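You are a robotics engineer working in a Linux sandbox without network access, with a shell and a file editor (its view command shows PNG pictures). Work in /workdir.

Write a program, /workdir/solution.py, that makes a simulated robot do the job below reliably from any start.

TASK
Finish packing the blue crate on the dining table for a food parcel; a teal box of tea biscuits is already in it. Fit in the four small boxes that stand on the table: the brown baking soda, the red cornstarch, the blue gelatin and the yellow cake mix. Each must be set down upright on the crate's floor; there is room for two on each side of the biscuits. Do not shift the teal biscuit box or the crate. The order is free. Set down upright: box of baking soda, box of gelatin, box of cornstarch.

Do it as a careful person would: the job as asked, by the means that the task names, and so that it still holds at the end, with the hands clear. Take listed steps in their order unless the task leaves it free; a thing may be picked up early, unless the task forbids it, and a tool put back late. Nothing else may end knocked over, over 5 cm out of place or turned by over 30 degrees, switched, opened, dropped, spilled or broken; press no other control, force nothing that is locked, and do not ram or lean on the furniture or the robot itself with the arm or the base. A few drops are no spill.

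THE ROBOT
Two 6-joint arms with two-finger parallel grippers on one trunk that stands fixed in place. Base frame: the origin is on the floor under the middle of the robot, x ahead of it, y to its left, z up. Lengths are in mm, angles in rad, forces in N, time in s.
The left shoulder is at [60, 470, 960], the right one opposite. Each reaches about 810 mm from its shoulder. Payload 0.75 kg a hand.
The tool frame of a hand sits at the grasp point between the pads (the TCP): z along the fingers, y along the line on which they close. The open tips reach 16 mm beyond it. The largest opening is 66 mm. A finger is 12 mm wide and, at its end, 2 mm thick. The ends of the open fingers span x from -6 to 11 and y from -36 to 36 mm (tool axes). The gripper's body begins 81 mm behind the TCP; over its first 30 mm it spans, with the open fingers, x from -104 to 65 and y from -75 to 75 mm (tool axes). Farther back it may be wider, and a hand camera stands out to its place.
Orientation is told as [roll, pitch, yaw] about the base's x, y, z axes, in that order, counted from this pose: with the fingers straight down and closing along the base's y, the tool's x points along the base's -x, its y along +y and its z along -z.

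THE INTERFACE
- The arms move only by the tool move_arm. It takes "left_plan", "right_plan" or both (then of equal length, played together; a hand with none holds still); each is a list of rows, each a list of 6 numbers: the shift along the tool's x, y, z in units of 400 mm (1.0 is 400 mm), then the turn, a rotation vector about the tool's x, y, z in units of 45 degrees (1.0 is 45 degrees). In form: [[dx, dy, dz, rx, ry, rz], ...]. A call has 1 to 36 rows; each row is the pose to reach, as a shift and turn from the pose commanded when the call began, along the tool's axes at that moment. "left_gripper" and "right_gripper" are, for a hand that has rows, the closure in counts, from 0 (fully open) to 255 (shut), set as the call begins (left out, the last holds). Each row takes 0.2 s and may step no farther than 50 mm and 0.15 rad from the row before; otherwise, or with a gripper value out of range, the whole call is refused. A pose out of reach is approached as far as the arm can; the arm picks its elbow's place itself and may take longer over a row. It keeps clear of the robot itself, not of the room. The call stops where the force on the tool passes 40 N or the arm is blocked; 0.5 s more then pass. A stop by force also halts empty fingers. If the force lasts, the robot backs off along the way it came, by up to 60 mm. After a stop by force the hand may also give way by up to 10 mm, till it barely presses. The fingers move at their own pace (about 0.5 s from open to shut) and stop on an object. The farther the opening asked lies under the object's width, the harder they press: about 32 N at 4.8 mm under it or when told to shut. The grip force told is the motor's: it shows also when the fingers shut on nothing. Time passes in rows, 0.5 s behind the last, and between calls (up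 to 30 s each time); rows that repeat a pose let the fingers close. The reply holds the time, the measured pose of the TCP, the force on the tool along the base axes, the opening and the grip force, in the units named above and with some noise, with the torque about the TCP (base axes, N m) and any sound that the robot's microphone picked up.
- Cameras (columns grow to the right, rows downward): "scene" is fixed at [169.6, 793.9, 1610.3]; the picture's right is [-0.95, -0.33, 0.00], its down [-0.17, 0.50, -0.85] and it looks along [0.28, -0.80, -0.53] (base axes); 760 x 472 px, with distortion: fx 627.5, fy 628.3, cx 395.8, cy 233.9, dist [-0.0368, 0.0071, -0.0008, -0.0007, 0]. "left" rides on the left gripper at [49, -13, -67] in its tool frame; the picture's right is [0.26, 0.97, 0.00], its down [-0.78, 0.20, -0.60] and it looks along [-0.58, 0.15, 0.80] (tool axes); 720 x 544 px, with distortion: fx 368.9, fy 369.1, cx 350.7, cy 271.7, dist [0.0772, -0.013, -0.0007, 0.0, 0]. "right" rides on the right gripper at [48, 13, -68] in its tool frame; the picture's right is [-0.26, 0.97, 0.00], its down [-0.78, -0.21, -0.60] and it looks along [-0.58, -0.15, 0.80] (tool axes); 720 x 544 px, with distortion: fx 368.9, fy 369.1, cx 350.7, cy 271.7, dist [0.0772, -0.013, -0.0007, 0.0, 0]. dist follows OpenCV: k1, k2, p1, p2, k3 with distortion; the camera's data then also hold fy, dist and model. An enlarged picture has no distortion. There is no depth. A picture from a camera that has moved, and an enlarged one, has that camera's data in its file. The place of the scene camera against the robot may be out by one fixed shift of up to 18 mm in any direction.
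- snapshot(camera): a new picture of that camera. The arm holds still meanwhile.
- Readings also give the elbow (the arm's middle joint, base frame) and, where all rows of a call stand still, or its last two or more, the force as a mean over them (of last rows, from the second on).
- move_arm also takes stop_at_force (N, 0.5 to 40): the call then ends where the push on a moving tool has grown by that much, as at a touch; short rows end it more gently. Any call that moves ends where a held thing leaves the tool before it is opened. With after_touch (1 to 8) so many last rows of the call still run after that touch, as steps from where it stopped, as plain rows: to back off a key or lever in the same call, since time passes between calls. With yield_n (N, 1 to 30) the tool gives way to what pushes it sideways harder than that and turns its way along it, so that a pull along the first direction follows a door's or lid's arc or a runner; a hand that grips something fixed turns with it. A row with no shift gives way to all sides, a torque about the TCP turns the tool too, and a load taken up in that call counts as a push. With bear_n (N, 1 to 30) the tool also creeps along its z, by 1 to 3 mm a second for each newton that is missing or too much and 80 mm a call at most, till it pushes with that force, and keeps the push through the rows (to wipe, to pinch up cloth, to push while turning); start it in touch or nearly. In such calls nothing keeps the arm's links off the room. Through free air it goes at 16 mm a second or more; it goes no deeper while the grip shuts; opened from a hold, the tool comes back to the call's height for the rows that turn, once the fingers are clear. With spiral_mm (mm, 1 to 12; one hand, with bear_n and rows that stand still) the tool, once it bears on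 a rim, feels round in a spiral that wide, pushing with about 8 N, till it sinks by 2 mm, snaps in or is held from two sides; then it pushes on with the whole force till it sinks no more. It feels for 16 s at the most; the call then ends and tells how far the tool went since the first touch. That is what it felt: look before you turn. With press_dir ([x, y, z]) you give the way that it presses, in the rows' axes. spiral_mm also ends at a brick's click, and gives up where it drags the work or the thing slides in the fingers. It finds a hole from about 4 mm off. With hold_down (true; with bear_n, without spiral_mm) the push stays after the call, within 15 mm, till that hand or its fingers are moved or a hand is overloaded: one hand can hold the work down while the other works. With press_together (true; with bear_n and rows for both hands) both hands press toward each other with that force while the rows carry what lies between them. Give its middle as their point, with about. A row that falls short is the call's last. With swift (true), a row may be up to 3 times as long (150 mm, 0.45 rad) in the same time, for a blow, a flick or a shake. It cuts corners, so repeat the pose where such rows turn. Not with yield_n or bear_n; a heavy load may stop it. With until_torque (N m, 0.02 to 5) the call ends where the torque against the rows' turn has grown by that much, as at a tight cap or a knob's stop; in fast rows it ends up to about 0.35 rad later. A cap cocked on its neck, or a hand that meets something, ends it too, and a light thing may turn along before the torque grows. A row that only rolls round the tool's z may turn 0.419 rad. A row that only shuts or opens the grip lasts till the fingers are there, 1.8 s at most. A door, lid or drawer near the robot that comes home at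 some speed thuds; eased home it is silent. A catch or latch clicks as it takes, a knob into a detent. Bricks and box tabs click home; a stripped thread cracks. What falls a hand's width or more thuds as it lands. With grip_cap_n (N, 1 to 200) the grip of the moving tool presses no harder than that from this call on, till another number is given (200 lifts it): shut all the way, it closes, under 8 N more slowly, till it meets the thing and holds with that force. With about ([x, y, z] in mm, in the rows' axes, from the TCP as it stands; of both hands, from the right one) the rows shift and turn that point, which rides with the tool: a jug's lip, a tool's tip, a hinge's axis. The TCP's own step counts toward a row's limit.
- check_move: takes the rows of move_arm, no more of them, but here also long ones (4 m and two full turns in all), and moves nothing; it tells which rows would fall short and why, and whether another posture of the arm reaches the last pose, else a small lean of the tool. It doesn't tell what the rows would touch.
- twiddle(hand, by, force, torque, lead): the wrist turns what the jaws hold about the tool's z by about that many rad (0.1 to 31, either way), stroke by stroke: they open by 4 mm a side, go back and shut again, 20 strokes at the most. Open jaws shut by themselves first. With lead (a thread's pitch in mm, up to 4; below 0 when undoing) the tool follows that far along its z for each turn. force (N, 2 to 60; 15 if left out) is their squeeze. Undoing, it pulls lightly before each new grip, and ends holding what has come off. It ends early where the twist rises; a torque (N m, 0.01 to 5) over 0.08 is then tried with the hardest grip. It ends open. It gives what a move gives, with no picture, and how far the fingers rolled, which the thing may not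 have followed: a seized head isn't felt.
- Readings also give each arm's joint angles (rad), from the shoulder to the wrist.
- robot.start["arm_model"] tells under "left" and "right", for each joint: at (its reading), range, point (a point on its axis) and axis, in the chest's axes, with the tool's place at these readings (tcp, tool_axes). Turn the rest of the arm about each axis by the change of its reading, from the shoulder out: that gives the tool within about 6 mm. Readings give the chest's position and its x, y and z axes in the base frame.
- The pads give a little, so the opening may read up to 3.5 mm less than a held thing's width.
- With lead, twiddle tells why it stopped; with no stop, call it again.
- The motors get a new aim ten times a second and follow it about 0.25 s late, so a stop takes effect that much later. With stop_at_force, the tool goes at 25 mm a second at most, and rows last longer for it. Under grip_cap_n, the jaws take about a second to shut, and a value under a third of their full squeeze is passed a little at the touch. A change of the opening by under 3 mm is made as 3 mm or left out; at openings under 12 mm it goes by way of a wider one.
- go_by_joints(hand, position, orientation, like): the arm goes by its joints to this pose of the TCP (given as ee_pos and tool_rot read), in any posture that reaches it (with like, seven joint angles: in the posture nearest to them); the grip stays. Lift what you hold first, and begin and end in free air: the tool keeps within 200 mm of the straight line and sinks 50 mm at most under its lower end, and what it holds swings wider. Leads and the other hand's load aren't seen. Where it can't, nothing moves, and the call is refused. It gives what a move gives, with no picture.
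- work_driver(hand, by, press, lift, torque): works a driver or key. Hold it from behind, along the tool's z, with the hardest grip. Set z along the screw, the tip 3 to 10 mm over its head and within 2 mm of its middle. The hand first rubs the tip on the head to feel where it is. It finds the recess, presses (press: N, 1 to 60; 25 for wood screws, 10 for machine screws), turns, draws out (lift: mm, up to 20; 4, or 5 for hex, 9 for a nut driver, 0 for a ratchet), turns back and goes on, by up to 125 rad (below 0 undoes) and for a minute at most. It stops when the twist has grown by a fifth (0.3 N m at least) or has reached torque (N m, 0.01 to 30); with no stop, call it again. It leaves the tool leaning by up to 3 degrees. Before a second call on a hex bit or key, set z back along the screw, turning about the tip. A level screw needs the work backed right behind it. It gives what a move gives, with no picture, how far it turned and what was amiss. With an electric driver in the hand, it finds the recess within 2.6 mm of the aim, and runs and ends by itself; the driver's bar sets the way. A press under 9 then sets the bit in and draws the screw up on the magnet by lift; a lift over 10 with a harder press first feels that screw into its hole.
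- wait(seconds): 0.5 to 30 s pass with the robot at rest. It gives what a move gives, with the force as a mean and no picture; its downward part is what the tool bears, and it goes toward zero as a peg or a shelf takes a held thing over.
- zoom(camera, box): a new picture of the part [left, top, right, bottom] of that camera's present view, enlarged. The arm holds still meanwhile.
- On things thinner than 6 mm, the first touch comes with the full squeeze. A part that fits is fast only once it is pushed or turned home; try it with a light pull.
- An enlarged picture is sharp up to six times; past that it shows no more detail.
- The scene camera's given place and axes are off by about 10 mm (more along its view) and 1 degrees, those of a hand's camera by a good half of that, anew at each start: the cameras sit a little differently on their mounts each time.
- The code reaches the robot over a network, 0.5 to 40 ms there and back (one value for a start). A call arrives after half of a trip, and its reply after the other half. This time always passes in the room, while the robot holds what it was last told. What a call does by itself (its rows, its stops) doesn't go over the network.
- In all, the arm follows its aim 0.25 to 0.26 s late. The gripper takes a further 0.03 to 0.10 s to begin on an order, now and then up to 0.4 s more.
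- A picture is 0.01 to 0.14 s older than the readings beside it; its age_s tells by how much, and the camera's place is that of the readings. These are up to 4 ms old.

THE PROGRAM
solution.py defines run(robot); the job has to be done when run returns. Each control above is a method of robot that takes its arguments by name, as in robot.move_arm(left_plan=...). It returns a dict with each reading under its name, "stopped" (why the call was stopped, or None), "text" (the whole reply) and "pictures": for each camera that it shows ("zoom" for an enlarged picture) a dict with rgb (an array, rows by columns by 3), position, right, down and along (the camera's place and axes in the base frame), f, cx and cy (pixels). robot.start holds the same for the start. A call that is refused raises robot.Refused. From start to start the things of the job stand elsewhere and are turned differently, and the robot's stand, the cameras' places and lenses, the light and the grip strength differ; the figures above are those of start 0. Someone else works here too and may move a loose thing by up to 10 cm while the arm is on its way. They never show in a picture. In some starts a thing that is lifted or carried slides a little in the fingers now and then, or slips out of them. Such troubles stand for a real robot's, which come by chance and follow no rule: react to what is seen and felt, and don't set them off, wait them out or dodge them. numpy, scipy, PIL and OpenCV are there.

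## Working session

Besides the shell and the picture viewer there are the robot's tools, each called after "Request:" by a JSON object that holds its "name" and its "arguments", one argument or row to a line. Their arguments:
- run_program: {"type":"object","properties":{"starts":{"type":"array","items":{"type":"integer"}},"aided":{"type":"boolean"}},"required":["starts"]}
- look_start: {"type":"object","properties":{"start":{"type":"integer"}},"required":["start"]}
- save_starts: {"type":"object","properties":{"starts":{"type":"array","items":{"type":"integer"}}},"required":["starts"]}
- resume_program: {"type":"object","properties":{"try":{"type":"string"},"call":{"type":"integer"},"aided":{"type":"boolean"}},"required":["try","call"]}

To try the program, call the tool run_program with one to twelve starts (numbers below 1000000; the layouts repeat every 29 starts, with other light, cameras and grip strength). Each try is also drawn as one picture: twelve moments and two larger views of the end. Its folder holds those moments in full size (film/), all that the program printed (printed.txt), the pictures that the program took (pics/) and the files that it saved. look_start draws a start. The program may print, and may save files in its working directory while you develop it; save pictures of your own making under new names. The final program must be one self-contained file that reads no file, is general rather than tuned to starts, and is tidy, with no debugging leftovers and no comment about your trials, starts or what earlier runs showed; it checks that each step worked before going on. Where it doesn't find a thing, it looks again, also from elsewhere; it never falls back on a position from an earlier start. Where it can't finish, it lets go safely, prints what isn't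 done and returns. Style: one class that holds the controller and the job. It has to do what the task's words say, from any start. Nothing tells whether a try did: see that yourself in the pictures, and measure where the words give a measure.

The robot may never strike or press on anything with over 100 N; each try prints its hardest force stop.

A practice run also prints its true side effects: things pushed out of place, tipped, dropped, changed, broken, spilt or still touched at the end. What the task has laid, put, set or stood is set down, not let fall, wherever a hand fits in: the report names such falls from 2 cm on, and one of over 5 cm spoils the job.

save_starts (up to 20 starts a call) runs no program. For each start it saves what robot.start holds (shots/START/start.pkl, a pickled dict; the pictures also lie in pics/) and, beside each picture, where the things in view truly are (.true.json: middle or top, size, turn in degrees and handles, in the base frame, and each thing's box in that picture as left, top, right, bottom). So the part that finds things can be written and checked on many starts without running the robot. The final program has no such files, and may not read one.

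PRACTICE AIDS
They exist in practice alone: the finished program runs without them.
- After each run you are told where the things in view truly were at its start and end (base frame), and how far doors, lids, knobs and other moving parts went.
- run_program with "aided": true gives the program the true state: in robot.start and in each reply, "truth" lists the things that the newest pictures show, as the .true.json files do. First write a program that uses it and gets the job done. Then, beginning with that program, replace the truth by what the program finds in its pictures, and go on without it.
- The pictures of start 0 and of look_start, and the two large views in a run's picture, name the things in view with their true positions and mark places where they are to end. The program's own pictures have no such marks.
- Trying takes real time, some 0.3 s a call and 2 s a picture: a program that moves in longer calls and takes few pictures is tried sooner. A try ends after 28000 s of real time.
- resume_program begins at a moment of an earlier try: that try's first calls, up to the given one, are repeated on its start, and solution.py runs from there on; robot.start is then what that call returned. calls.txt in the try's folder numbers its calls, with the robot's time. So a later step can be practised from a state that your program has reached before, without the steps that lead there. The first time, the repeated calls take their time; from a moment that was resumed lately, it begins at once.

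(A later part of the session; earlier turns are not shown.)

```bash
cd /workdir && cat src/d_plan.py src/e_filter.py
```

```text
# ---------------------------------------------------------------------------------------------------------------------
# Planning
#
# An arm reaches far only with its fingers leaning outward, and neither arm reaches all boxes and all places in the
# crate.  So a box may be set down on the table once or twice on its way, for the other hand or for another grip.


def grip_pose(lean, depth):
    """The tool in a box's frame, leaning along the box by so many degrees, with the pads this far under its top."""
    axes = tool_axes(0, lean * DEG)
    return pose(axes, EZ * (BOX[2] - depth) - axes @ PADS)


GRIPS = [grip_pose(*grip) for grip in ((0, 32), (15, 32), (30, 32), (45, 30), (55, 28), (64, 25), (72, 21))]
FLIPS = pose(turn(2, [0, np.pi]))
# A box that no square grip reaches is taken askew near its end, and turns as the fingers shut: degrees, mm, cost.
SKEWS = np.array([(0, 0, 0), (8, 0, 1.5), (-8, 0, 1.5), (15, 15, 5), (-15, 15, 5), (24, 30, 8), (-24, 30, 8)])
PICKS = (FLIPS[:, None] @ pose(turn(2, SKEWS[:, 0] * DEG), -SKEWS[:, 1:2] * EX)).reshape(-1, 4, 4)
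PICK_COSTS = np.tile(SKEWS[:, 2], 2)[:, None]
# Places in the crate: side of the biscuits, mm along them, degrees.  A slight turn helps to reach the far side.
SLOTS = np.array([(side, y, yaw) for side, yaws in enumerate(((0,), (0, -5, 5)))
                  for y in (-60, -45, -27, 27, 45, 60) for yaw in yaws], float)
SOLE = np.array(list(itertools.product(np.linspace(-1, 1, 7), np.linspace(-1, 1, 4), [-1]))) * BOX
FREE_HEIGHT = TABLE_HEIGHT + 2 * BOX[2] + 28
TRANSFER_COST, GIVE_UP_COST = 2.0, 1000.0


def ramp(value, free, limit):
    """A cost that grows from nothing at the free value to 1 at the limit, and is endless past it."""
    share = (value - free) / (limit - free)
    return np.where(share > 1, np.inf, np.maximum(share, 0) ** 2)


def lowest(tool, width=OPEN):
    balls = hand_balls(width)
    return (carry(tool, balls[:, :3])[..., 2] - balls[:, 3]).min(-1)


def hover_over(tool):
    """The pose straight above, where the hand is clear of all boxes."""
    return shifted(tool, np.maximum(FREE_HEIGHT - lowest(tool), 0)[..., None] * EZ)


def posture_cost(hand, tools, rise):
    """How awkward these poses are for the arm, which must also rise straight up from them."""
    ways, stretch = joints_for(hand, tools)
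    farthest = np.maximum(stretch, joints_for(hand, shifted(tools, rise * EZ))[1])
    aside = wrap(np.arctan2(-tools[..., 0, 1], tools[..., 1, 1]) - ways[..., 0, 0])
    return (1.5 * ramp(farthest, 575, FULL_STRETCH - 1) + ramp(stretch, 320, 250) + 0.15 * (aside / 1.57) ** 2
            + ramp(joint_room(ways).max(-1), 0.5, 0.12) + 0.2 * ramp(np.abs(ways[..., 0, 4]), 0.3, 0)
            + 0.3 * (1 + tools[..., 2, 2]) ** 2)


def site_costs(places, holds, width, rise, gap=None):
    """Costs by place of a box and by hold: those of the postures, and a function for those that a block adds."""
    tools = places[..., None, :, :] @ np.array([grip for _, grip in holds])
    base = np.stack([posture_cost(hand, tools[..., k, :, :], rise) for k, (hand, _) in enumerate(holds)], -1)
    usable, balls = np.isfinite(base), hand_balls(width)
    centres, soles = carry(tools[usable], balls[:, :3]), carry(places, SOLE + 30 * EZ)

    def hindrance(block):
        cost = np.zeros(base.shape)
        cost[usable] = 1.5 * ramp((block_distance(centres, *block) - balls[:, 3]).min(-1), 16, 2)
        return cost + ramp(block_distance(soles, *block).min(-1), *gap)[..., None] if gap else cost

    return Record(base=base, hindrance=hindrance)


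def ranked_transfers(boxes, blocks, slots, room, stages, held=None):
    """The transfers that may come next, best first, by the cost of packing all boxes that way.

    The boxes are poses by name and the blocks stay where they are.  Room tells how many boxes each side of the
    biscuits still takes.  Held is the name, hand and grip of a box that is lifted already.
    """
    names, holds = list(boxes), list(itertools.product(HANDS, GRIPS))
    plain, holds = len(holds), holds + ([held[1:]] if held else [])
    places = {"pick": np.array(list(boxes.values()))[:, None] @ PICKS, "slot": slots[:, None] @ FLIPS,
              "stage": stages[:, None] @ FLIPS}
    tables = {"pick": site_costs(places["pick"], holds, OPEN, 85),
              "slot": site_costs(places["slot"], holds, AJAR, 120, (12, 3)),
              "stage": site_costs(places["stage"], holds, OPEN, 85, (45, 20))}
    for table in tables.values():
        table.base = table.base + sum(table.hindrance(block) for block in blocks)
    side = SLOTS[:, 0].astype(int)

    @functools.cache
    def hindrance(kind, other):
        return tables[kind].hindrance((boxes[other] if other in boxes else slots[other], BOX))

    def outlook(name, waiting, filled):
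        """The costs of picking this box, and those of all that is to come once it is held, by place and hold."""
        rest = waiting - {name}
        pick, slot, stage = (table.base + sum(hindrance(kind, other) for other in rest | filled)
                             for kind, table in tables.items())
        for k in range(len(slots)):
            fits = np.isfinite(slot[k]).any() and sum(side[other] == side[k] for other in filled) < room[side[k]]
            slot[k] += cheapest(rest, filled | {k}) if fits else np.inf
        direct = holding = slot.min((0, 1))
        either = stage.min(1)
        for _ in range(2):
            standing = TRANSFER_COST + (either + holding)[:, :plain].min(1)
            holding = np.minimum(direct, (either + standing[:, None]).min(0))
        pick = pick[names.index(name)] + PICK_COSTS + TRANSFER_COST
        pick[:, plain:] = np.inf
        return Record(pick=pick, holding=holding, put=np.concatenate([slot, stage + standing[:, None, None]]))

    @functools.cache
    def cheapest(waiting, filled):
        outlooks = (outlook(name, waiting, filled) for name in waiting)
        return min([GIVE_UP_COST * len(waiting)] + [(each.pick + each.holding).min() for each in outlooks])

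    ends, transfers = np.concatenate([places["slot"], places["stage"]]), []
    for name in held[:1] if held else names:
        costs = outlook(name, frozenset(names), frozenset())
        for k in [plain] if held else range(plain):
            hand, grip = holds[k]
            way, put = np.argmin(costs.pick[:, k]), costs.put[..., k].ravel()
            if held:
                put = np.minimum(put, 4 * GIVE_UP_COST + np.r_[np.full(2 * len(slots), np.inf), (
                    tables["stage"].base + sum(hindrance("stage", other) for other in names if other != name))[..., k].ravel()])
            for end in np.argsort(put)[:60 if held else 4]:
                transfers.append(Record(name=name, hand=hand, grip=grip, end=ends[end // 2, end % 2],
                                        start=boxes[name] if held else places["pick"][names.index(name), way],
                                        packs=end // 2 < len(slots), cost=put[end] + (0 if held else costs.pick[way, k])))
    return sorted((each for each in transfers if np.isfinite(each.cost)), key=lambda each: each.cost)


def clear_of(hand, path, balls):
    """Whether the arm keeps away from the ends of its joints' range and from these balls, or gets no nearer."""
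    centres, radii = arm_balls(hand, path, OPEN)
    gaps = np.linalg.norm(centres[:, ::2, None] - balls[::2, :3], axis=-1) - radii[::2, None] - balls[::2, 3]
    gaps, room = gaps.min((1, 2)), joint_room(path)
    return room.min() > min(0.04, room[0] - 0.005) and gaps.min() > min(40, gaps[0] - 2)


def swing_path(hand, start, end, balls):
    """Joint angles that take an empty hand from one posture to another, over everything on the table; or None."""
    shares = np.linspace(0, 1, 4 + int(np.abs((end - start) * (2, 2, 1.5, 1, 1, 1)).max() / 0.12))[:, None]
    level = min(FREE_HEIGHT, *lowest(tool_at(hand, np.array([start, end])))) - 3
    for arch, fold in itertools.product((0, 0.3, 0.6), (0, 0.06, 0.12, 0.2, 0.3, 0.45, 0.6)):
        path = start + (end - start) * shares + np.sin(np.pi * shares) * (0, -fold - arch / 2, arch, 0, 0, 0)
        if lowest(tool_at(hand, path)).min() > level and clear_of(hand, path, balls):
            return path
    return None


def lifts_over(points, radii, blocks, margin):
    """For each row of balls, how far it has to be lifted to pass over the blocks that it would come near."""
    lifts = np.zeros(len(points))
    for place, half in blocks:
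        near = block_distance(points * (1, 1, 0) + place[2, 3] * EZ, place, half) < radii + margin
        top = place[2, 3] + np.abs(place[2, :3]) @ half
        lifts = np.maximum(lifts, (near * (top + radii + max(margin, 16) - points[..., 2])).max(-1))
    return lifts


def carry_path(hand, joints, grip, end, blocks, balls):
    """Joint angles that carry a box upright to above its end pose, no higher than it has to go; or None."""
    first, last = tool_at(hand, joints), end @ grip
    own, shares = hand_balls(2 * BOX[1]), np.linspace(0, 1, 41)
    points, radii = np.vstack([own[:, :3], carry(inverse(grip), SOLE)]), np.r_[own[:, 3], np.zeros(len(SOLE))]
    swivel = wrap(yaw_of(end) - yaw_of(first @ inverse(grip)))
    turned = blend(pose(turn(2, swivel) @ first[:3, :3]), pose(last[:3, :3]), shares)
    axes = turn(2, swivel * (shares - 1)) @ turned[:, :3, :3]
    for margin, pull, pivot in itertools.product((24, 16, 9), (0, 40, 90, -40), (0, -HAND)):
        ends = carry(np.array([first, last]), pivot * EZ[None])[:, 0]
        track = ends[0] + (ends[1] - ends[0]) * shares[:, None]
        track += pull * np.sin(np.pi * shares)[:, None] * unit((SHOULDER[hand] - track) * (1, 1, 0))
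        tools = pose(axes, track - pivot * axes[..., 2])
        moved = carry(tools, points)
        lifts = np.maximum(lifts_over(moved, radii, blocks, margin), TABLE_HEIGHT + 26 - (moved[..., 2] - radii).min(-1))
        heights = tools[:, 2, 3] + np.maximum(lifts, 0)
        heights = np.max([heights, np.r_[heights[1:], 0], np.r_[0, heights[:-1]]], 0)
        tools[:, 2, 3] = np.minimum(np.maximum.accumulate(heights), np.maximum.accumulate(heights[::-1])[::-1])
        tools = np.concatenate([blend(first, tools[0], shares[::8]), tools[1:], blend(tools[-1], last, shares[8::8])])
        if joints_for(hand, tools[6:])[1].max() < FULL_STRETCH:
            path = joints_along(hand, tools, joints)
            if clear_of(hand, path, balls):
                return path[:-5]
    return None


# ---------------------------------------------------------------------------------------------------------------------
# The controller and the job

# The filter's state: six numbers for each of these.
PARTS = ["scene", "table", "crate", "biscuits", *BOXES] + [hand + part for hand in HANDS for part in (" joints", " mount")]
PART = {name: slice(6 * k, 6 * k + 6) for k, name in enumerate(PARTS)}
MODELS = {"crate": crate_model(), "biscuits": biscuit_model(), **{name: box_model(c) for name, c in BOXES.items()}}


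# Where the left hand's camera looks from; the right one is opposite.  Between transfers the hands wait at the first.
LOOKOUTS = np.array([(300, 400, 1150), (510, 400, 1120), (270, 150, 1160), (430, 560, 1080), (400, 240, 1120)], float)
UPRIGHT = turn(2, np.arange(0, 180, 15) * DEG)
ROW_UNITS = np.array([400.0] * 3 + [45 * DEG] * 3)
GRIP_FORCE = 20


def require(condition, trouble):
    if not condition:
        raise RuntimeError(trouble)


def doubt(x, y, z, roll, pitch, yaw, pivot=(0, 0, 0)):
    """The covariance of a pose from its spreads in mm and degrees; it turns about the pivot."""
    lever = np.eye(6)
    lever[:3, 3:] = np.cross(np.eye(3), pivot)
    return lever @ np.diag(np.array([x, y, z, roll * DEG, pitch * DEG, yaw * DEG]) ** 2) @ lever.T


def resting(shift, yaw):
    return doubt(shift, shift, 0.3, 0.1, 0.1, yaw)


def solid_blocks(name, place):
    if name != "crate":
        return [(place, BISCUITS if name == "biscuits" else BOX)]
    walls = [(axis * s * (CRATE - WALL / 2), CRATE * (1 - axis) + axis * WALL / 2) for axis in (EX, EY) for s in (-1, 1)]
    return [(place @ pose(position=middle), half) for middle, half in walls]


class Packer:
    """Keeps the estimate of the scene, drives the arms and packs the crate."""

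    def __init__(self, robot):
        self.robot = robot
        self.rng = np.random.default_rng(0)
        self.state, self.cov = np.zeros(6 * len(PARTS)), np.zeros((6 * len(PARTS),) * 2)
        self.anchor, self.holder = {}, {}
        self.arms = {hand: Record(bias=np.zeros(6), way=np.zeros(6)) for hand in HANDS}
        self.read(robot.start)
        self.reset("scene", doubt(14, 14, 24, 1.1, 1.1, 1.1))
        self.reset("table", doubt(0, 0, 3, 0, 0, 0))
        self.lenses = {camera: make_view(robot.start["pictures"][camera]) for camera in CAMERAS}
        for camera, lens in self.lenses.items():
            lens.camera, lens.readings = camera, self.arms
        for hand, arm in self.arms.items():
            arm.command, arm.aim, arm.mount = arm.tool, arm.joints, inverse(arm.tool) @ self.lenses[hand].given
            self.reset(hand + " mount", doubt(3.5, 3.5, 7, 0.45, 0.45, 0.45))
            self.reset(hand + " joints", np.diag((np.array([1.1, 0.7, 0.8, 2.5, 1.4, 2.5]) * DEG) ** 2))

    def read(self, reply):
        for hand, arm in self.arms.items():
            arm.joints = np.delete(reply[hand + "_joint angles"], 2) * JOINT_SIGN[hand]
            arm.tool = pose(Rotation.from_euler("xyz", reply[hand + "_tool_rot"]).as_matrix() @ DOWN, reply[hand + "_ee_pos"])
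            arm.width, arm.force = reply[hand + "_width"], np.array(reply[hand + "_wrist_force"])

    # ----- The estimate

    def reset(self, name, covariance, anchor=None):
        """Begin anew with one part of the state."""
        part = PART[name]
        self.state[part], self.cov[part], self.cov[:, part] = 0, 0, 0
        self.cov[part, part] = covariance
        if anchor is not None:
            self.anchor[name] = anchor

    def loosen(self, name, covariance):
        self.cov[PART[name], PART[name]] += covariance

    def true_joints(self, hand):
        return self.arms[hand].joints + self.state[PART[hand + " joints"]]

    def true_tool(self, hand, state=None, reading=None):
        state, reading = self.state if state is None else state, reading or self.arms[hand]
        error = inverse(tool_at(hand, reading.joints)) @ tool_at(hand, reading.joints + state[..., PART[hand + " joints"]])
        return reading.tool @ error

    def camera(self, view, state=None):
        state = self.state if state is None else state
        if view.camera == "scene":
            return view.given @ step_pose(state[..., PART["scene"]])
        mount = self.arms[view.camera].mount @ step_pose(state[..., PART[view.camera + " mount"]])
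        return self.true_tool(view.camera, state, view.readings[view.camera]) @ mount

    def where(self, name, state=None, view=None):
        """The pose of a thing, or of a hand's fingers; in a view, as the arms stood when it was taken."""
        state = self.state if state is None else state
        hand = name if name in HANDS else self.holder.get(name)
        tool = hand and self.true_tool(hand, state, view and view.readings[hand])
        if name in HANDS:
            return tool
        anchor, step = self.anchor[name], step_pose(state[..., PART[name]])
        place = pose(step[..., :3, :3] @ anchor[:3, :3], anchor[:3, 3] + step[..., :3, 3])
        return tool @ place if hand else shifted(place, state[..., PART["table"]][..., :3])

    def blocks(self, without=()):
        return [block for name in self.anchor if name not in without for block in solid_blocks(name, self.where(name))]

    def balls(self, hand):
        return np.column_stack(arm_balls(hand, self.true_joints(hand), self.arms[hand].width))

    # ----- Seeing

    def view(self, camera, points=None):
        """A new view, enlarged to the part that holds these points; None if they are out of it."""
        if points is not None:
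            lens = self.lenses[camera]
            seen, size = carry(inverse(self.camera(lens)), points), np.array(lens.usable.shape[::-1])
            pixels = np.clip(project(lens, seen), 0, size)
            low, high = pixels.min(0), pixels.max(0)
            if seen[:, 2].max() < 20 or (high - low).min() < 20:
                return None
            part = size * max(((high - low) / size).max(), 0.2)
            if part[0] < 0.75 * size[0] and seen[:, 2].min() > 20:
                low = np.clip((low + high - part) / 2, 0, size - part)
                reply = self.robot.zoom(camera=camera, box=np.r_[low, low + part].astype(int).tolist())
                return self.view_of(camera, reply["pictures"]["zoom"])
        return self.view_of(camera, self.robot.snapshot(camera=camera)["pictures"][camera])

    def look_at(self, names, margin, cameras=CAMERAS):
        points = np.concatenate([self.where(name)[:3, 3] + corners(np.array([margin, margin, 90])) for name in names])
        return list(filter(None, (self.view(camera, points) for camera in cameras)))

    def view_of(self, camera, picture):
        view = make_view(picture)
        view.camera, view.balls = camera, np.concatenate([self.balls(hand) for hand in HANDS if hand != camera])
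        view.readings = {hand: Record(**vars(arm)) for hand, arm in self.arms.items()}
        if camera in HANDS:
            view.readings[camera].tool = view.given @ inverse(self.arms[camera].mount)
            if self.arms[camera].width > 60:
                self.follow(camera, [view], least=0.85)
            for s in (-1, 1):
                finger = (FINGER_OUTLINE + EY * self.arms[camera].width / 2) * (1, s, 1)
                blank_out(view.usable, view, carry(inverse(self.camera(view)) @ self.where(camera, view=view), finger))
        return view

    def measure(self, view, name, search=None):
        """Fit a thing or the fingers in a view, as far around as the estimate's doubt or else the search's."""
        states = self.state + np.vstack([np.zeros(len(self.state)), 1e-4 * np.eye(len(self.state))])
        relative = inverse(self.camera(view, states)) @ self.where(name, states, view)
        predicted, jacobian = relative[0], pose_step(inverse(relative[0]) @ relative[1:]).T / 1e-4
        eye = inverse(predicted)[:3, 3]
        noise = doubt(0.6, 0.6, 0.6, 0.1, 0.1, 0.1, eye) + doubt(0.5, 0.5, 0.5, 0.3, 0.3, 0.3)
        spread = jacobian @ self.cov @ jacobian.T + noise
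        if search is not None:
            spread = np.linalg.inv(np.linalg.inv(spread) + np.linalg.inv(search))
        if name in HANDS:
            model, blocks, balls = finger_model(view.readings[name].width), [], np.zeros((0, 4))
        else:
            model, back = MODELS[name], inverse(self.where(name, view=view))
            blocks = [(back @ place, half - 0.5) for place, half in self.blocks([name])]
            if name == "crate":
                blocks += [(shifted(place, -2.5 * EZ), np.where(half > WALL, half - (9, 9, 2.5), 0.5))
                           for place, half in solid_blocks(name, np.eye(4))]
            balls = view.balls.copy()
            balls[:, :3] = carry(back, balls[:, :3])

        def hidden(points, seen_from):
            return behind_blocks(seen_from, points, blocks) | behind_balls(eye, points + eye - seen_from, balls)

        fit = fit_body(view, model, predicted, spread, hidden, self.rng)
        if fit:
            fit.jacobian, fit.noise, fit.miss = jacobian, noise, pose_step(inverse(predicted) @ fit.relative)
        return fit

    def absorb(self, fit):
        soften = np.linalg.inv(np.eye(6) + fit.normal @ fit.noise)
        normal, pull = soften @ fit.normal, soften @ (fit.normal @ fit.miss + fit.slope)
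        link = self.cov @ fit.jacobian.T
        gain = link @ np.linalg.inv(np.eye(6) + normal @ fit.jacobian @ link)
        self.state = self.state + gain @ pull
        self.cov = self.cov - gain @ normal @ link.T
        self.cov = (self.cov + self.cov.T) / 2

    def follow(self, name, views, search=None, least=0.56):
        """Fit a thing in each view and take in the good fits.  The merit is above 0 if they speak for its pose."""
        due = merit = 0
        for view in views:
            fit = self.measure(view, name, search)
            if fit:
                due, merit = due + fit.count, merit + fit.count * max(fit.support - 0.62, -0.08)
                latitude = min(fit.latitude, 15)
                if fit.support > least + 0.007 * latitude and fit.count * fit.support > 8 + 3 * latitude:
                    self.absorb(fit)
        return Record(due=due, merit=merit, sure=merit > 5 + 0.02 * due)

    def best_of(self, trials):
        """Follow a thing from each trial's guess of its pose.  Gives the best result, with its estimate not taken in."""
        before, results = (self.state, self.cov, self.anchor), [Record(due=0, merit=-np.inf, sure=False)]
        for name, guess, prior, views, *search in trials:
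            self.state, self.cov, self.anchor = (part.copy() for part in before)
            self.reset(name, prior, guess)
            result = self.follow(name, views, *search)
            result.name, result.place, result.estimate = name, self.where(name), (self.state, self.cov, self.anchor)
            results.append(result)
        self.state, self.cov, self.anchor = before
        return max(results, key=lambda result: result.merit)

    def adopt(self, result):
        if result.sure:
            self.state, self.cov, self.anchor = result.estimate
        return result.sure

    def scores(self, names, view, attitudes, spots, depth):
        """Scores by thing, attitude and spot in one view, outside the boxes that are known."""
        camera, unexplained = self.camera(view), view.usable.copy()
        for name in set(BOXES) & set(self.anchor):
            blank_out(unexplained, view, carry(inverse(camera) @ self.where(name, view=view), corners(BOX)))
        models = [MODELS[name] for name in names]
        return np.stack([pair_scores(view, camera, unexplained, models, each, spots, depth) for each in attitudes], 1)

    def spot_crate(self, views):
        """Roughly where the crate is, or None.  Each view is searched by itself, as they aren't yet in line."""
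        spots = grid(np.array([550, 0, TABLE_HEIGHT + CRATE[2]]), (260, 500), 16)
        attitudes = turn(2, np.arange(-90, 90, 15) * DEG)
        best = self.best_of(("crate", guess, resting(80, 20), [view], doubt(14, 14, 14, 2, 2, 6)) for view in views
                            for guess in best_poses(self.scores(["crate"], view, attitudes, spots, 16)[0],
                                                    attitudes, spots, 4, 30))
        return pose(turn(2, yaw_of(best.place)), np.r_[best.place[:2, 3], spots[0, 2]]) if best.sure else None

    def find_boxes(self, names, views, spots, attitudes):
        """Search for boxes at these spots, and take in one after the other, the plainest first."""
        while names := [name for name in names if name not in self.anchor]:
            free = spots
            for block in self.blocks():
                free = free[block_distance(free, *block) > 14]
            scores = sum(self.scores(names, view, attitudes, free, 8) for view in views)
            if not self.adopt(self.best_of((name, guess, resting(7, 8), views) for name, score in zip(names, scores)
                                           for guess in best_poses(score, attitudes, free, 4, 24))):
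                break
```

```bash
cd /workdir && cat src/f_job.py
```

```text
    # ----- Moving

    def send(self, hand, tools, **options):
        """Move through these poses.  Tells why the move was stopped, or None."""
        arm = self.arms[hand]
        rows = pose_step(inverse(arm.command) @ tools) / ROW_UNITS
        reply = self.robot.move_arm(**{hand + "_plan": rows.tolist()}, **options)
        self.read(reply)
        arm.command = arm.tool if reply["stopped"] else tools[-1]
        arm.aim = joints_along(hand, arm.command[None], arm.joints)[0]
        return reply["stopped"]

    def set_fingers(self, hand, width):
        self.send(hand, np.array([self.arms[hand].command] * (2 if width else 6)), grip_cap_n=GRIP_FORCE,
                  **{hand + "_gripper": round(255 * (1 - width / OPEN))})

    def play(self, hand, path, pace):
        """Command a path of joint readings, ahead of it by what weight and friction take.  Tells why it stopped."""
        arm = self.arms[hand]
        path, aims = in_short_steps(hand, np.vstack([arm.joints, path]), pace), [arm.aim]
        for before, after in zip(path, path[1:]):
            arm.way = np.clip(arm.way + (after - before) / (0.12 * DEG), -1, 1)
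            aims.append(after + arm.bias + joint_lag(hand, after, arm.way, bool(self.held_by(hand))))
        tools = tool_at(hand, in_short_steps(hand, np.array(aims + aims[-1:]), 45)[1:])
        self.loosen(hand + " joints", np.eye(6) * (0.08 * DEG) ** 2 * min(np.abs(path[-1] - path[0]).sum(), 1))
        stops = (self.send(hand, part) for part in np.array_split(tools, (len(tools) + 31) // 32))
        return next(filter(None, stops), None)

    def drive(self, hand, path, pace=40, free=True):
        """Follow a path of true joint angles.  In free air, what the arm falls short is made up for in the next move.

        Far out, the joints' friction alone may read as the force limit.  So a move that is stopped goes on slowly,
        unless it was going down.
        """
        arm, path = self.arms[hand], path - self.state[PART[hand + " joints"]]
        for _ in range(4):
            near = np.abs(path - arm.joints).max(-1)
            first = min(np.argmin(near) + (near.min() < 0.6 * DEG), len(path) - 1)
            path, stopped = path[first:], self.play(hand, path[first:], pace)
            if not stopped:
                break
            ahead = path[min(np.argmin(np.abs(path - arm.joints).max(-1)) + 3, len(path) - 1)]
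            if "force" not in stopped or tool_at(hand, ahead)[2, 3] < arm.tool[2, 3] - 10:
                break
            pace = min(pace, 16) / 2
        require(not stopped, f"the {hand} arm was {stopped}")
        if free:
            error = joint_error(hand, arm.joints, tool_at(hand, path[-1]))
            arm.bias = np.clip(arm.bias + 0.8 * error, -2 * DEG, 2 * DEG)

    def straight_path(self, hand, goal):
        start = self.true_tool(hand)
        count = int(np.linalg.norm(pose_step(inverse(start) @ goal) * (1, 1, 1, 150, 150, 150)) / 9) + 1
        return joints_along(hand, blend(start, goal, np.arange(1, count + 1) / count), self.true_joints(hand))

    def miss(self, hand, goal):
        """How far the pads, or the corners of a held box, are off from where they'd be at a pose of the tool."""
        points = PADS[None]
        for name in self.held_by(hand):
            points = carry(self.in_hand(name), corners(BOX))
        return carry(self.true_tool(hand), points) - carry(goal, points)

    def move_to(self, hand, goal, within):
        """Go straight to a pose and correct till the miss is within so many mm; in height it may be twice that."""
        for _ in range(5):
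            if np.linalg.norm(self.miss(hand, goal) * (1, 1, 0.5), axis=-1).max() < within:
                return
            self.drive(hand, self.straight_path(hand, goal), 12)
        require(np.abs(self.miss(hand, goal)).max() < within + 4, f"the {hand} hand doesn't get to its place")

    def rise(self, hand):
        tool = self.true_tool(hand)
        if lowest(tool) < FREE_HEIGHT - 8:
            self.drive(hand, self.straight_path(hand, hover_over(tool)), 12)

    def swing_to(self, hand, postures):
        """The shortest way of the empty hand to any of these postures, or None."""
        start = self.true_joints(hand)
        paths = (swing_path(hand, start, end, self.balls(OTHER[hand]))
                 for end in sorted(postures, key=lambda end: np.abs(end - start).sum()))
        return next((path for path in paths if path is not None), None)

    def watch(self, hand, target, lookout=0):
        """Turn a hand's camera to a point, so that the fingers don't hide it."""
        arm, eye = self.arms[hand], LOOKOUTS[lookout] * (1, np.sign(SHOULDER[hand][1]), 1)
        sight = unit(target - eye)
        axes = tool_axes(np.arctan2(sight[1], sight[0]), np.arccos(-sight[2]) - 17 * DEG)
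        goal = pose(axes, eye - axes @ arm.mount[:3, 3])
        if np.abs(pose_step(inverse(self.true_tool(hand)) @ goal) / (30, 30, 30, 0.1, 0.1, 0.1)).max() > 1:
            self.rise(hand)
            ways = joints_for(hand, goal)[0]
            path = self.swing_to(hand, ways[joint_room(ways) > min(0.5, joint_room(ways).max() - 0.01)])
            require(path is not None, f"the {hand} arm has no free way")
            self.drive(hand, path)

    # ----- Keeping track of the things

    def tour(self, target, lookouts):
        """Views of a point from these lookouts, with each hand; both end at the first."""
        views = []
        for hand in HANDS:
            for lookout in (*lookouts, 0):
                self.watch(hand, target, lookout)
                views.append(self.view(hand))
        return views

    def survey(self):
        """Find the crate, bring the cameras and arms in line by it, then find the boxes."""
        crate = self.spot_crate([self.view_of(camera, self.robot.start["pictures"][camera]) for camera in CAMERAS])
        for lookouts in ((2, 1), (3, 4), (1, 2)):
            middle = np.array([550, 0, TABLE_HEIGHT]) if crate is None else crate[:3, 3]
            views = self.tour(middle, lookouts)
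            views = list(filter(None, [self.view("scene", middle + corners(np.array([260, 480, 90])))])) + views
            if crate is not None and self.adopt(self.best_of(("crate", crate, resting(25, 3), views[k:] + views[:k])
                                                             for k in range(len(views)))):
                break
            crate = self.spot_crate(views)
        require("crate" in self.anchor, "the crate wasn't found")
        self.reset("biscuits", resting(4, 2), self.anchor["crate"] @ pose(position=EZ * (WALL + BISCUITS[2] - CRATE[2])))
        self.state[PART["biscuits"]] = self.state[PART["crate"]]
        self.search(views)
        self.follow("biscuits", views)

    def search(self, views):
        """Search the table and the crate's floor for the boxes that aren't known."""
        crate = self.anchor["crate"]
        spots = grid(np.r_[crate[:2, 3], TABLE_HEIGHT + BOX[2]], (330, 550), 10)
        spots[block_distance(spots, crate, CRATE) < 0, 2] += WALL
        self.find_boxes(BOXES, views, spots, UPRIGHT)

    def confirm(self, names, views):
        """Fit the crate and the boxes anew.  Boxes that the views speak against, or of those named not for, are lost."""
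        self.follow("crate", views)
        for name in [name for name in BOXES if name in self.anchor and name not in self.holder]:
            result = self.best_of([(name, self.standing(self.where(name)), resting(4, 4), views)]
                                  if name in names else [])
            if name not in names:
                result = self.follow(name, views)
            elif self.adopt(result):
                continue
            if name in names or result.due > 50 and result.merit < 0:
                del self.anchor[name]

    def review(self, names):
        """With both hands out of the way, check on all things and search for the missing ones."""
        middle = self.where("crate")[:3, 3]
        for hand in HANDS:
            self.watch(hand, middle)
        views = self.look_at(self.anchor, 170)
        self.confirm(names, views)
        for lookouts in ((), (2, 1), (3, 4)):
            if set(BOXES) - set(self.anchor):
                views += self.tour(middle, lookouts) + [self.view("scene")] if lookouts else []
                self.search(views)

    def standing(self, place):
        """The anchor of a box that stands upright there, on the table or in the crate."""
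        inside = block_distance(place[:3, 3], self.where("crate"), CRATE + 200 * EZ) < 0
        return pose(turn(2, yaw_of(place)), np.r_[place[:2, 3], TABLE_HEIGHT + BOX[2] + WALL * inside])

    def side_of(self, name):
        """On which side of the biscuits (0 or 1) a box stands in the crate; None if it doesn't."""
        if name not in self.anchor or name in self.holder or tilt_of(self.where(name)) > 5 * DEG:
            return None
        sole = carry(inverse(self.where("crate")) @ self.where(name), SOLE)
        inside = (np.abs(sole[:, :2]) < CRATE[:2]).all() and np.abs(sole[:, 2] + CRATE[2] - WALL).max() < 6
        return int(sole[:, 0].mean() > 0) if inside else None

    def held_by(self, hand):
        return [name for name, holder in self.holder.items() if holder == hand]

    def in_hand(self, name):
        return inverse(self.true_tool(self.holder[name])) @ self.where(name)

    def check_hold(self, name):
        """See how the box sits in the fingers; it may have slid along the pads or turned about them."""
        hand, before = self.holder[name], self.in_hand(name)
        require(self.grips_box(hand), f"the {name} slipped out of the fingers")
        views = self.look_at([name], 150)
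        self.follow("crate", views)
        down = inverse(self.true_tool(hand))[:3, 2] * -1
        for slides, turns in (((0,), (0,)), ((0, 9, 18), (0, -10, 10, -22, 22))):
            guesses = [shifted(pose(turn(1, angle * DEG), PADS) @ shifted(before, -PADS), slide * down)
                       for slide in slides for angle in turns]
            best = self.best_of((name, guess, doubt(4, 0.8, 4, 1, 4, 1, PADS - guess[:3, 3]), views) for guess in guesses)
            if best.merit > 0.1 * best.due:
                break
        require(self.adopt(best), f"the {name} isn't seen in the fingers")
        for other in set(BOXES) & set(self.anchor) - {name}:
            self.follow(other, views)

    def grips_box(self, hand):
        return abs(self.arms[hand].width - 2 * BOX[1] + 1) < 5

    # ----- The job

    def slots(self):
        """Places in the crate, midway between the biscuits and an end wall."""
        crate = self.where("crate")
        biscuits = (inverse(crate) @ self.where("biscuits"))[0, 3]
        return crate @ np.array([pose(turn(2, yaw * DEG), (biscuits / 2 + (side - 0.5) * (BISCUITS[0] + CRATE[0] - WALL),
                                                           y, WALL + BOX[2] - CRATE[2])) for side, y, yaw in SLOTS])

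    def stages(self):
        """Places on the table between the things that stood on it, and not beyond the crate."""
        crate = self.where("crate")
        spots = grid(np.r_[crate[:2, 3], self.where("crate")[2, 3] - CRATE[2] + BOX[2]], (240, 480), 24)
        places = pose(UPRIGHT, spots[:, None]).reshape(-1, 4, 4)
        feet = carry(places, corners(BOX * (0.85, 0.85, 1))[::2])
        hull = ConvexHull(self.ground).equations
        keep = (feet[..., :2] @ hull[:, :2].T + hull[:, 2] < 0).all((1, 2)) & (feet[..., 0] < crate[0, 3] + CRATE[0]).all(1)
        return places[keep & (block_distance(feet, crate, CRATE + 50 * EZ) > 15).all(1)]

    def choose(self, held=None):
        """The best next transfer for which there's a free way, or None."""
        boxes = {name: self.where(name) for name in BOXES if name in self.anchor and self.side_of(name) is None}
        room = [2 - [self.side_of(name) for name in BOXES].count(side) for side in (0, 1)]
        hold = held and (held, self.holder[held], inverse(self.in_hand(held)))
        for step in ranked_transfers(boxes, self.blocks(boxes), self.slots(), room, self.stages(), hold):
            hand, blocks, balls = step.hand, self.blocks([step.name]), self.balls(OTHER[step.hand])
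            if held:
                step.path = carry_path(hand, self.true_joints(hand), step.grip, step.end, blocks, balls)
            else:
                tool = step.start @ step.grip
                postures = [joints_along(hand, blend(tool, hover_over(tool), np.linspace(0, 1, 12)), way)[-1]
                            for way in joints_for(hand, tool)[0] if joint_room(way) > 0.1
                            and carry_path(hand, way, step.grip, step.end, blocks, balls) is not None]
                step.path = self.swing_to(hand, [each for each in postures if joint_room(each) > 0.1])
            if step.path is not None:
                return step
        return None

    def pick(self, step):
        name, hand = step.name, step.hand
        grasp = inverse(self.where(name)) @ step.start @ step.grip
        self.watch(OTHER[hand], step.start[:3, 3])
        self.drive(hand, step.path)
        for heights, cameras in (((None, 45, 0), CAMERAS), ((0,), HANDS)):
            self.confirm([name], self.look_at([name], 150, cameras))
            require(name in self.anchor, f"the {name} isn't where it was")
            tool = self.where(name) @ grasp
            for height in heights:
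                self.move_to(hand, hover_over(tool) if height is None else shifted(tool, height * EZ),
                             {None: 6, 45: 1.5, 0: 2.5}[height])
        self.set_fingers(hand, 0)
        require(self.grips_box(hand), f"the fingers didn't shut on the {name}")
        offset = (step.grip @ inverse(self.true_tool(hand)) @ self.where(name))[:3, 3] * (1, 0, 1)
        self.holder[name] = hand
        self.reset(name, doubt(2, 0.8, 2, 1, 2, 1), inverse(step.grip) @ pose(position=offset))
        self.loosen(hand + " joints", np.eye(6) * (0.15 * DEG) ** 2)
        self.move_to(hand, shifted(self.true_tool(hand), 25 * EZ), 8)

    def lower(self, step):
        """Lower the held box to its place, looking on the way."""
        name, hand = step.name, step.hand
        end = inverse(self.where("crate")) @ step.end
        self.watch(OTHER[hand], step.end[:3, 3])
        self.drive(hand, step.path, 18)
        for heights in ((108, 70, 14), (10,)) if step.packs else ((14,), (10,)):
            self.check_hold(name)
            slide = np.abs(carry(step.grip @ self.in_hand(name), corners(BOX)) - corners(BOX)).max()
            require(slide < 9, f"the {name} slid in the fingers")
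            goal = self.where("crate") @ end @ inverse(self.in_hand(name))
            above = self.where(name)[2, 3] - step.end[2, 3]
            if above > heights[0] + 25:
                self.move_to(hand, shifted(goal, above * EZ), 4)
            for height in heights:
                self.move_to(hand, shifted(goal, height * EZ), 2.5)
        self.drive(hand, self.straight_path(hand, shifted(goal, -3 * EZ)), 5, free=False)

    def let_go(self, hand):
        for name in self.held_by(hand):
            place, there = self.where(name), self.grips_box(hand)
            del self.holder[name], self.anchor[name]
            if there:
                self.reset(name, resting(3, 3), self.standing(place))
        self.loosen(hand + " joints", np.eye(6) * (0.15 * DEG) ** 2)
        if self.arms[hand].width < AJAR - 3:
            self.set_fingers(hand, AJAR)
        self.rise(hand)
        self.set_fingers(hand, OPEN)

    def deliver(self, name):
        """Set the held box down in the crate or on the table; if all else fails, straight below the hand."""
        hand = self.holder[name]
        for _ in range(6):
            try:
                self.check_hold(name)
                step = self.choose(name)
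                require(step, f"there's no way on for the {name}")
                return self.lower(step)
            except RuntimeError as trouble:
                print(f"Setback: {trouble}.")
            if not self.grips_box(hand):
                return None
        sole = carry(self.where(name), SOLE)
        drop = min(sole[:, 2].min() - TABLE_HEIGHT, 16 + 200 - lifts_over(sole[None] - 200 * EZ, 0, self.blocks([name]), 0)[0])
        return self.drive(hand, self.straight_path(hand, shifted(self.true_tool(hand), -drop * EZ)), 8, free=False)

    def pack(self):
        self.survey()
        self.ground, moved = np.zeros((0, 2)), []
        for _ in range(24):
            if moved or set(BOXES) - set(self.anchor):
                self.review(moved)
            self.ground = np.vstack([self.ground, *(carry(place, corners(half))[:, :2] for place, half in self.blocks())])
            step = any(name in self.anchor and self.side_of(name) is None for name in BOXES) and self.choose()
            if not step:
                break
            try:
                self.pick(step)
                self.deliver(step.name)
            except RuntimeError as trouble:
                print(f"Setback: {trouble}.")
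            self.let_go(step.hand)
            moved = [step.name]

    def run(self):
        try:
            self.pack()
        except (RuntimeError, self.robot.Refused) as trouble:
            print(f"Stopped: {trouble}.")
        left = [name for name in BOXES if self.side_of(name) is None]
        print(f"Not done: {', '.join(left)} not packed." if left else "All four boxes stand upright in the crate.")


def run(robot):
    Packer(robot).run()
```

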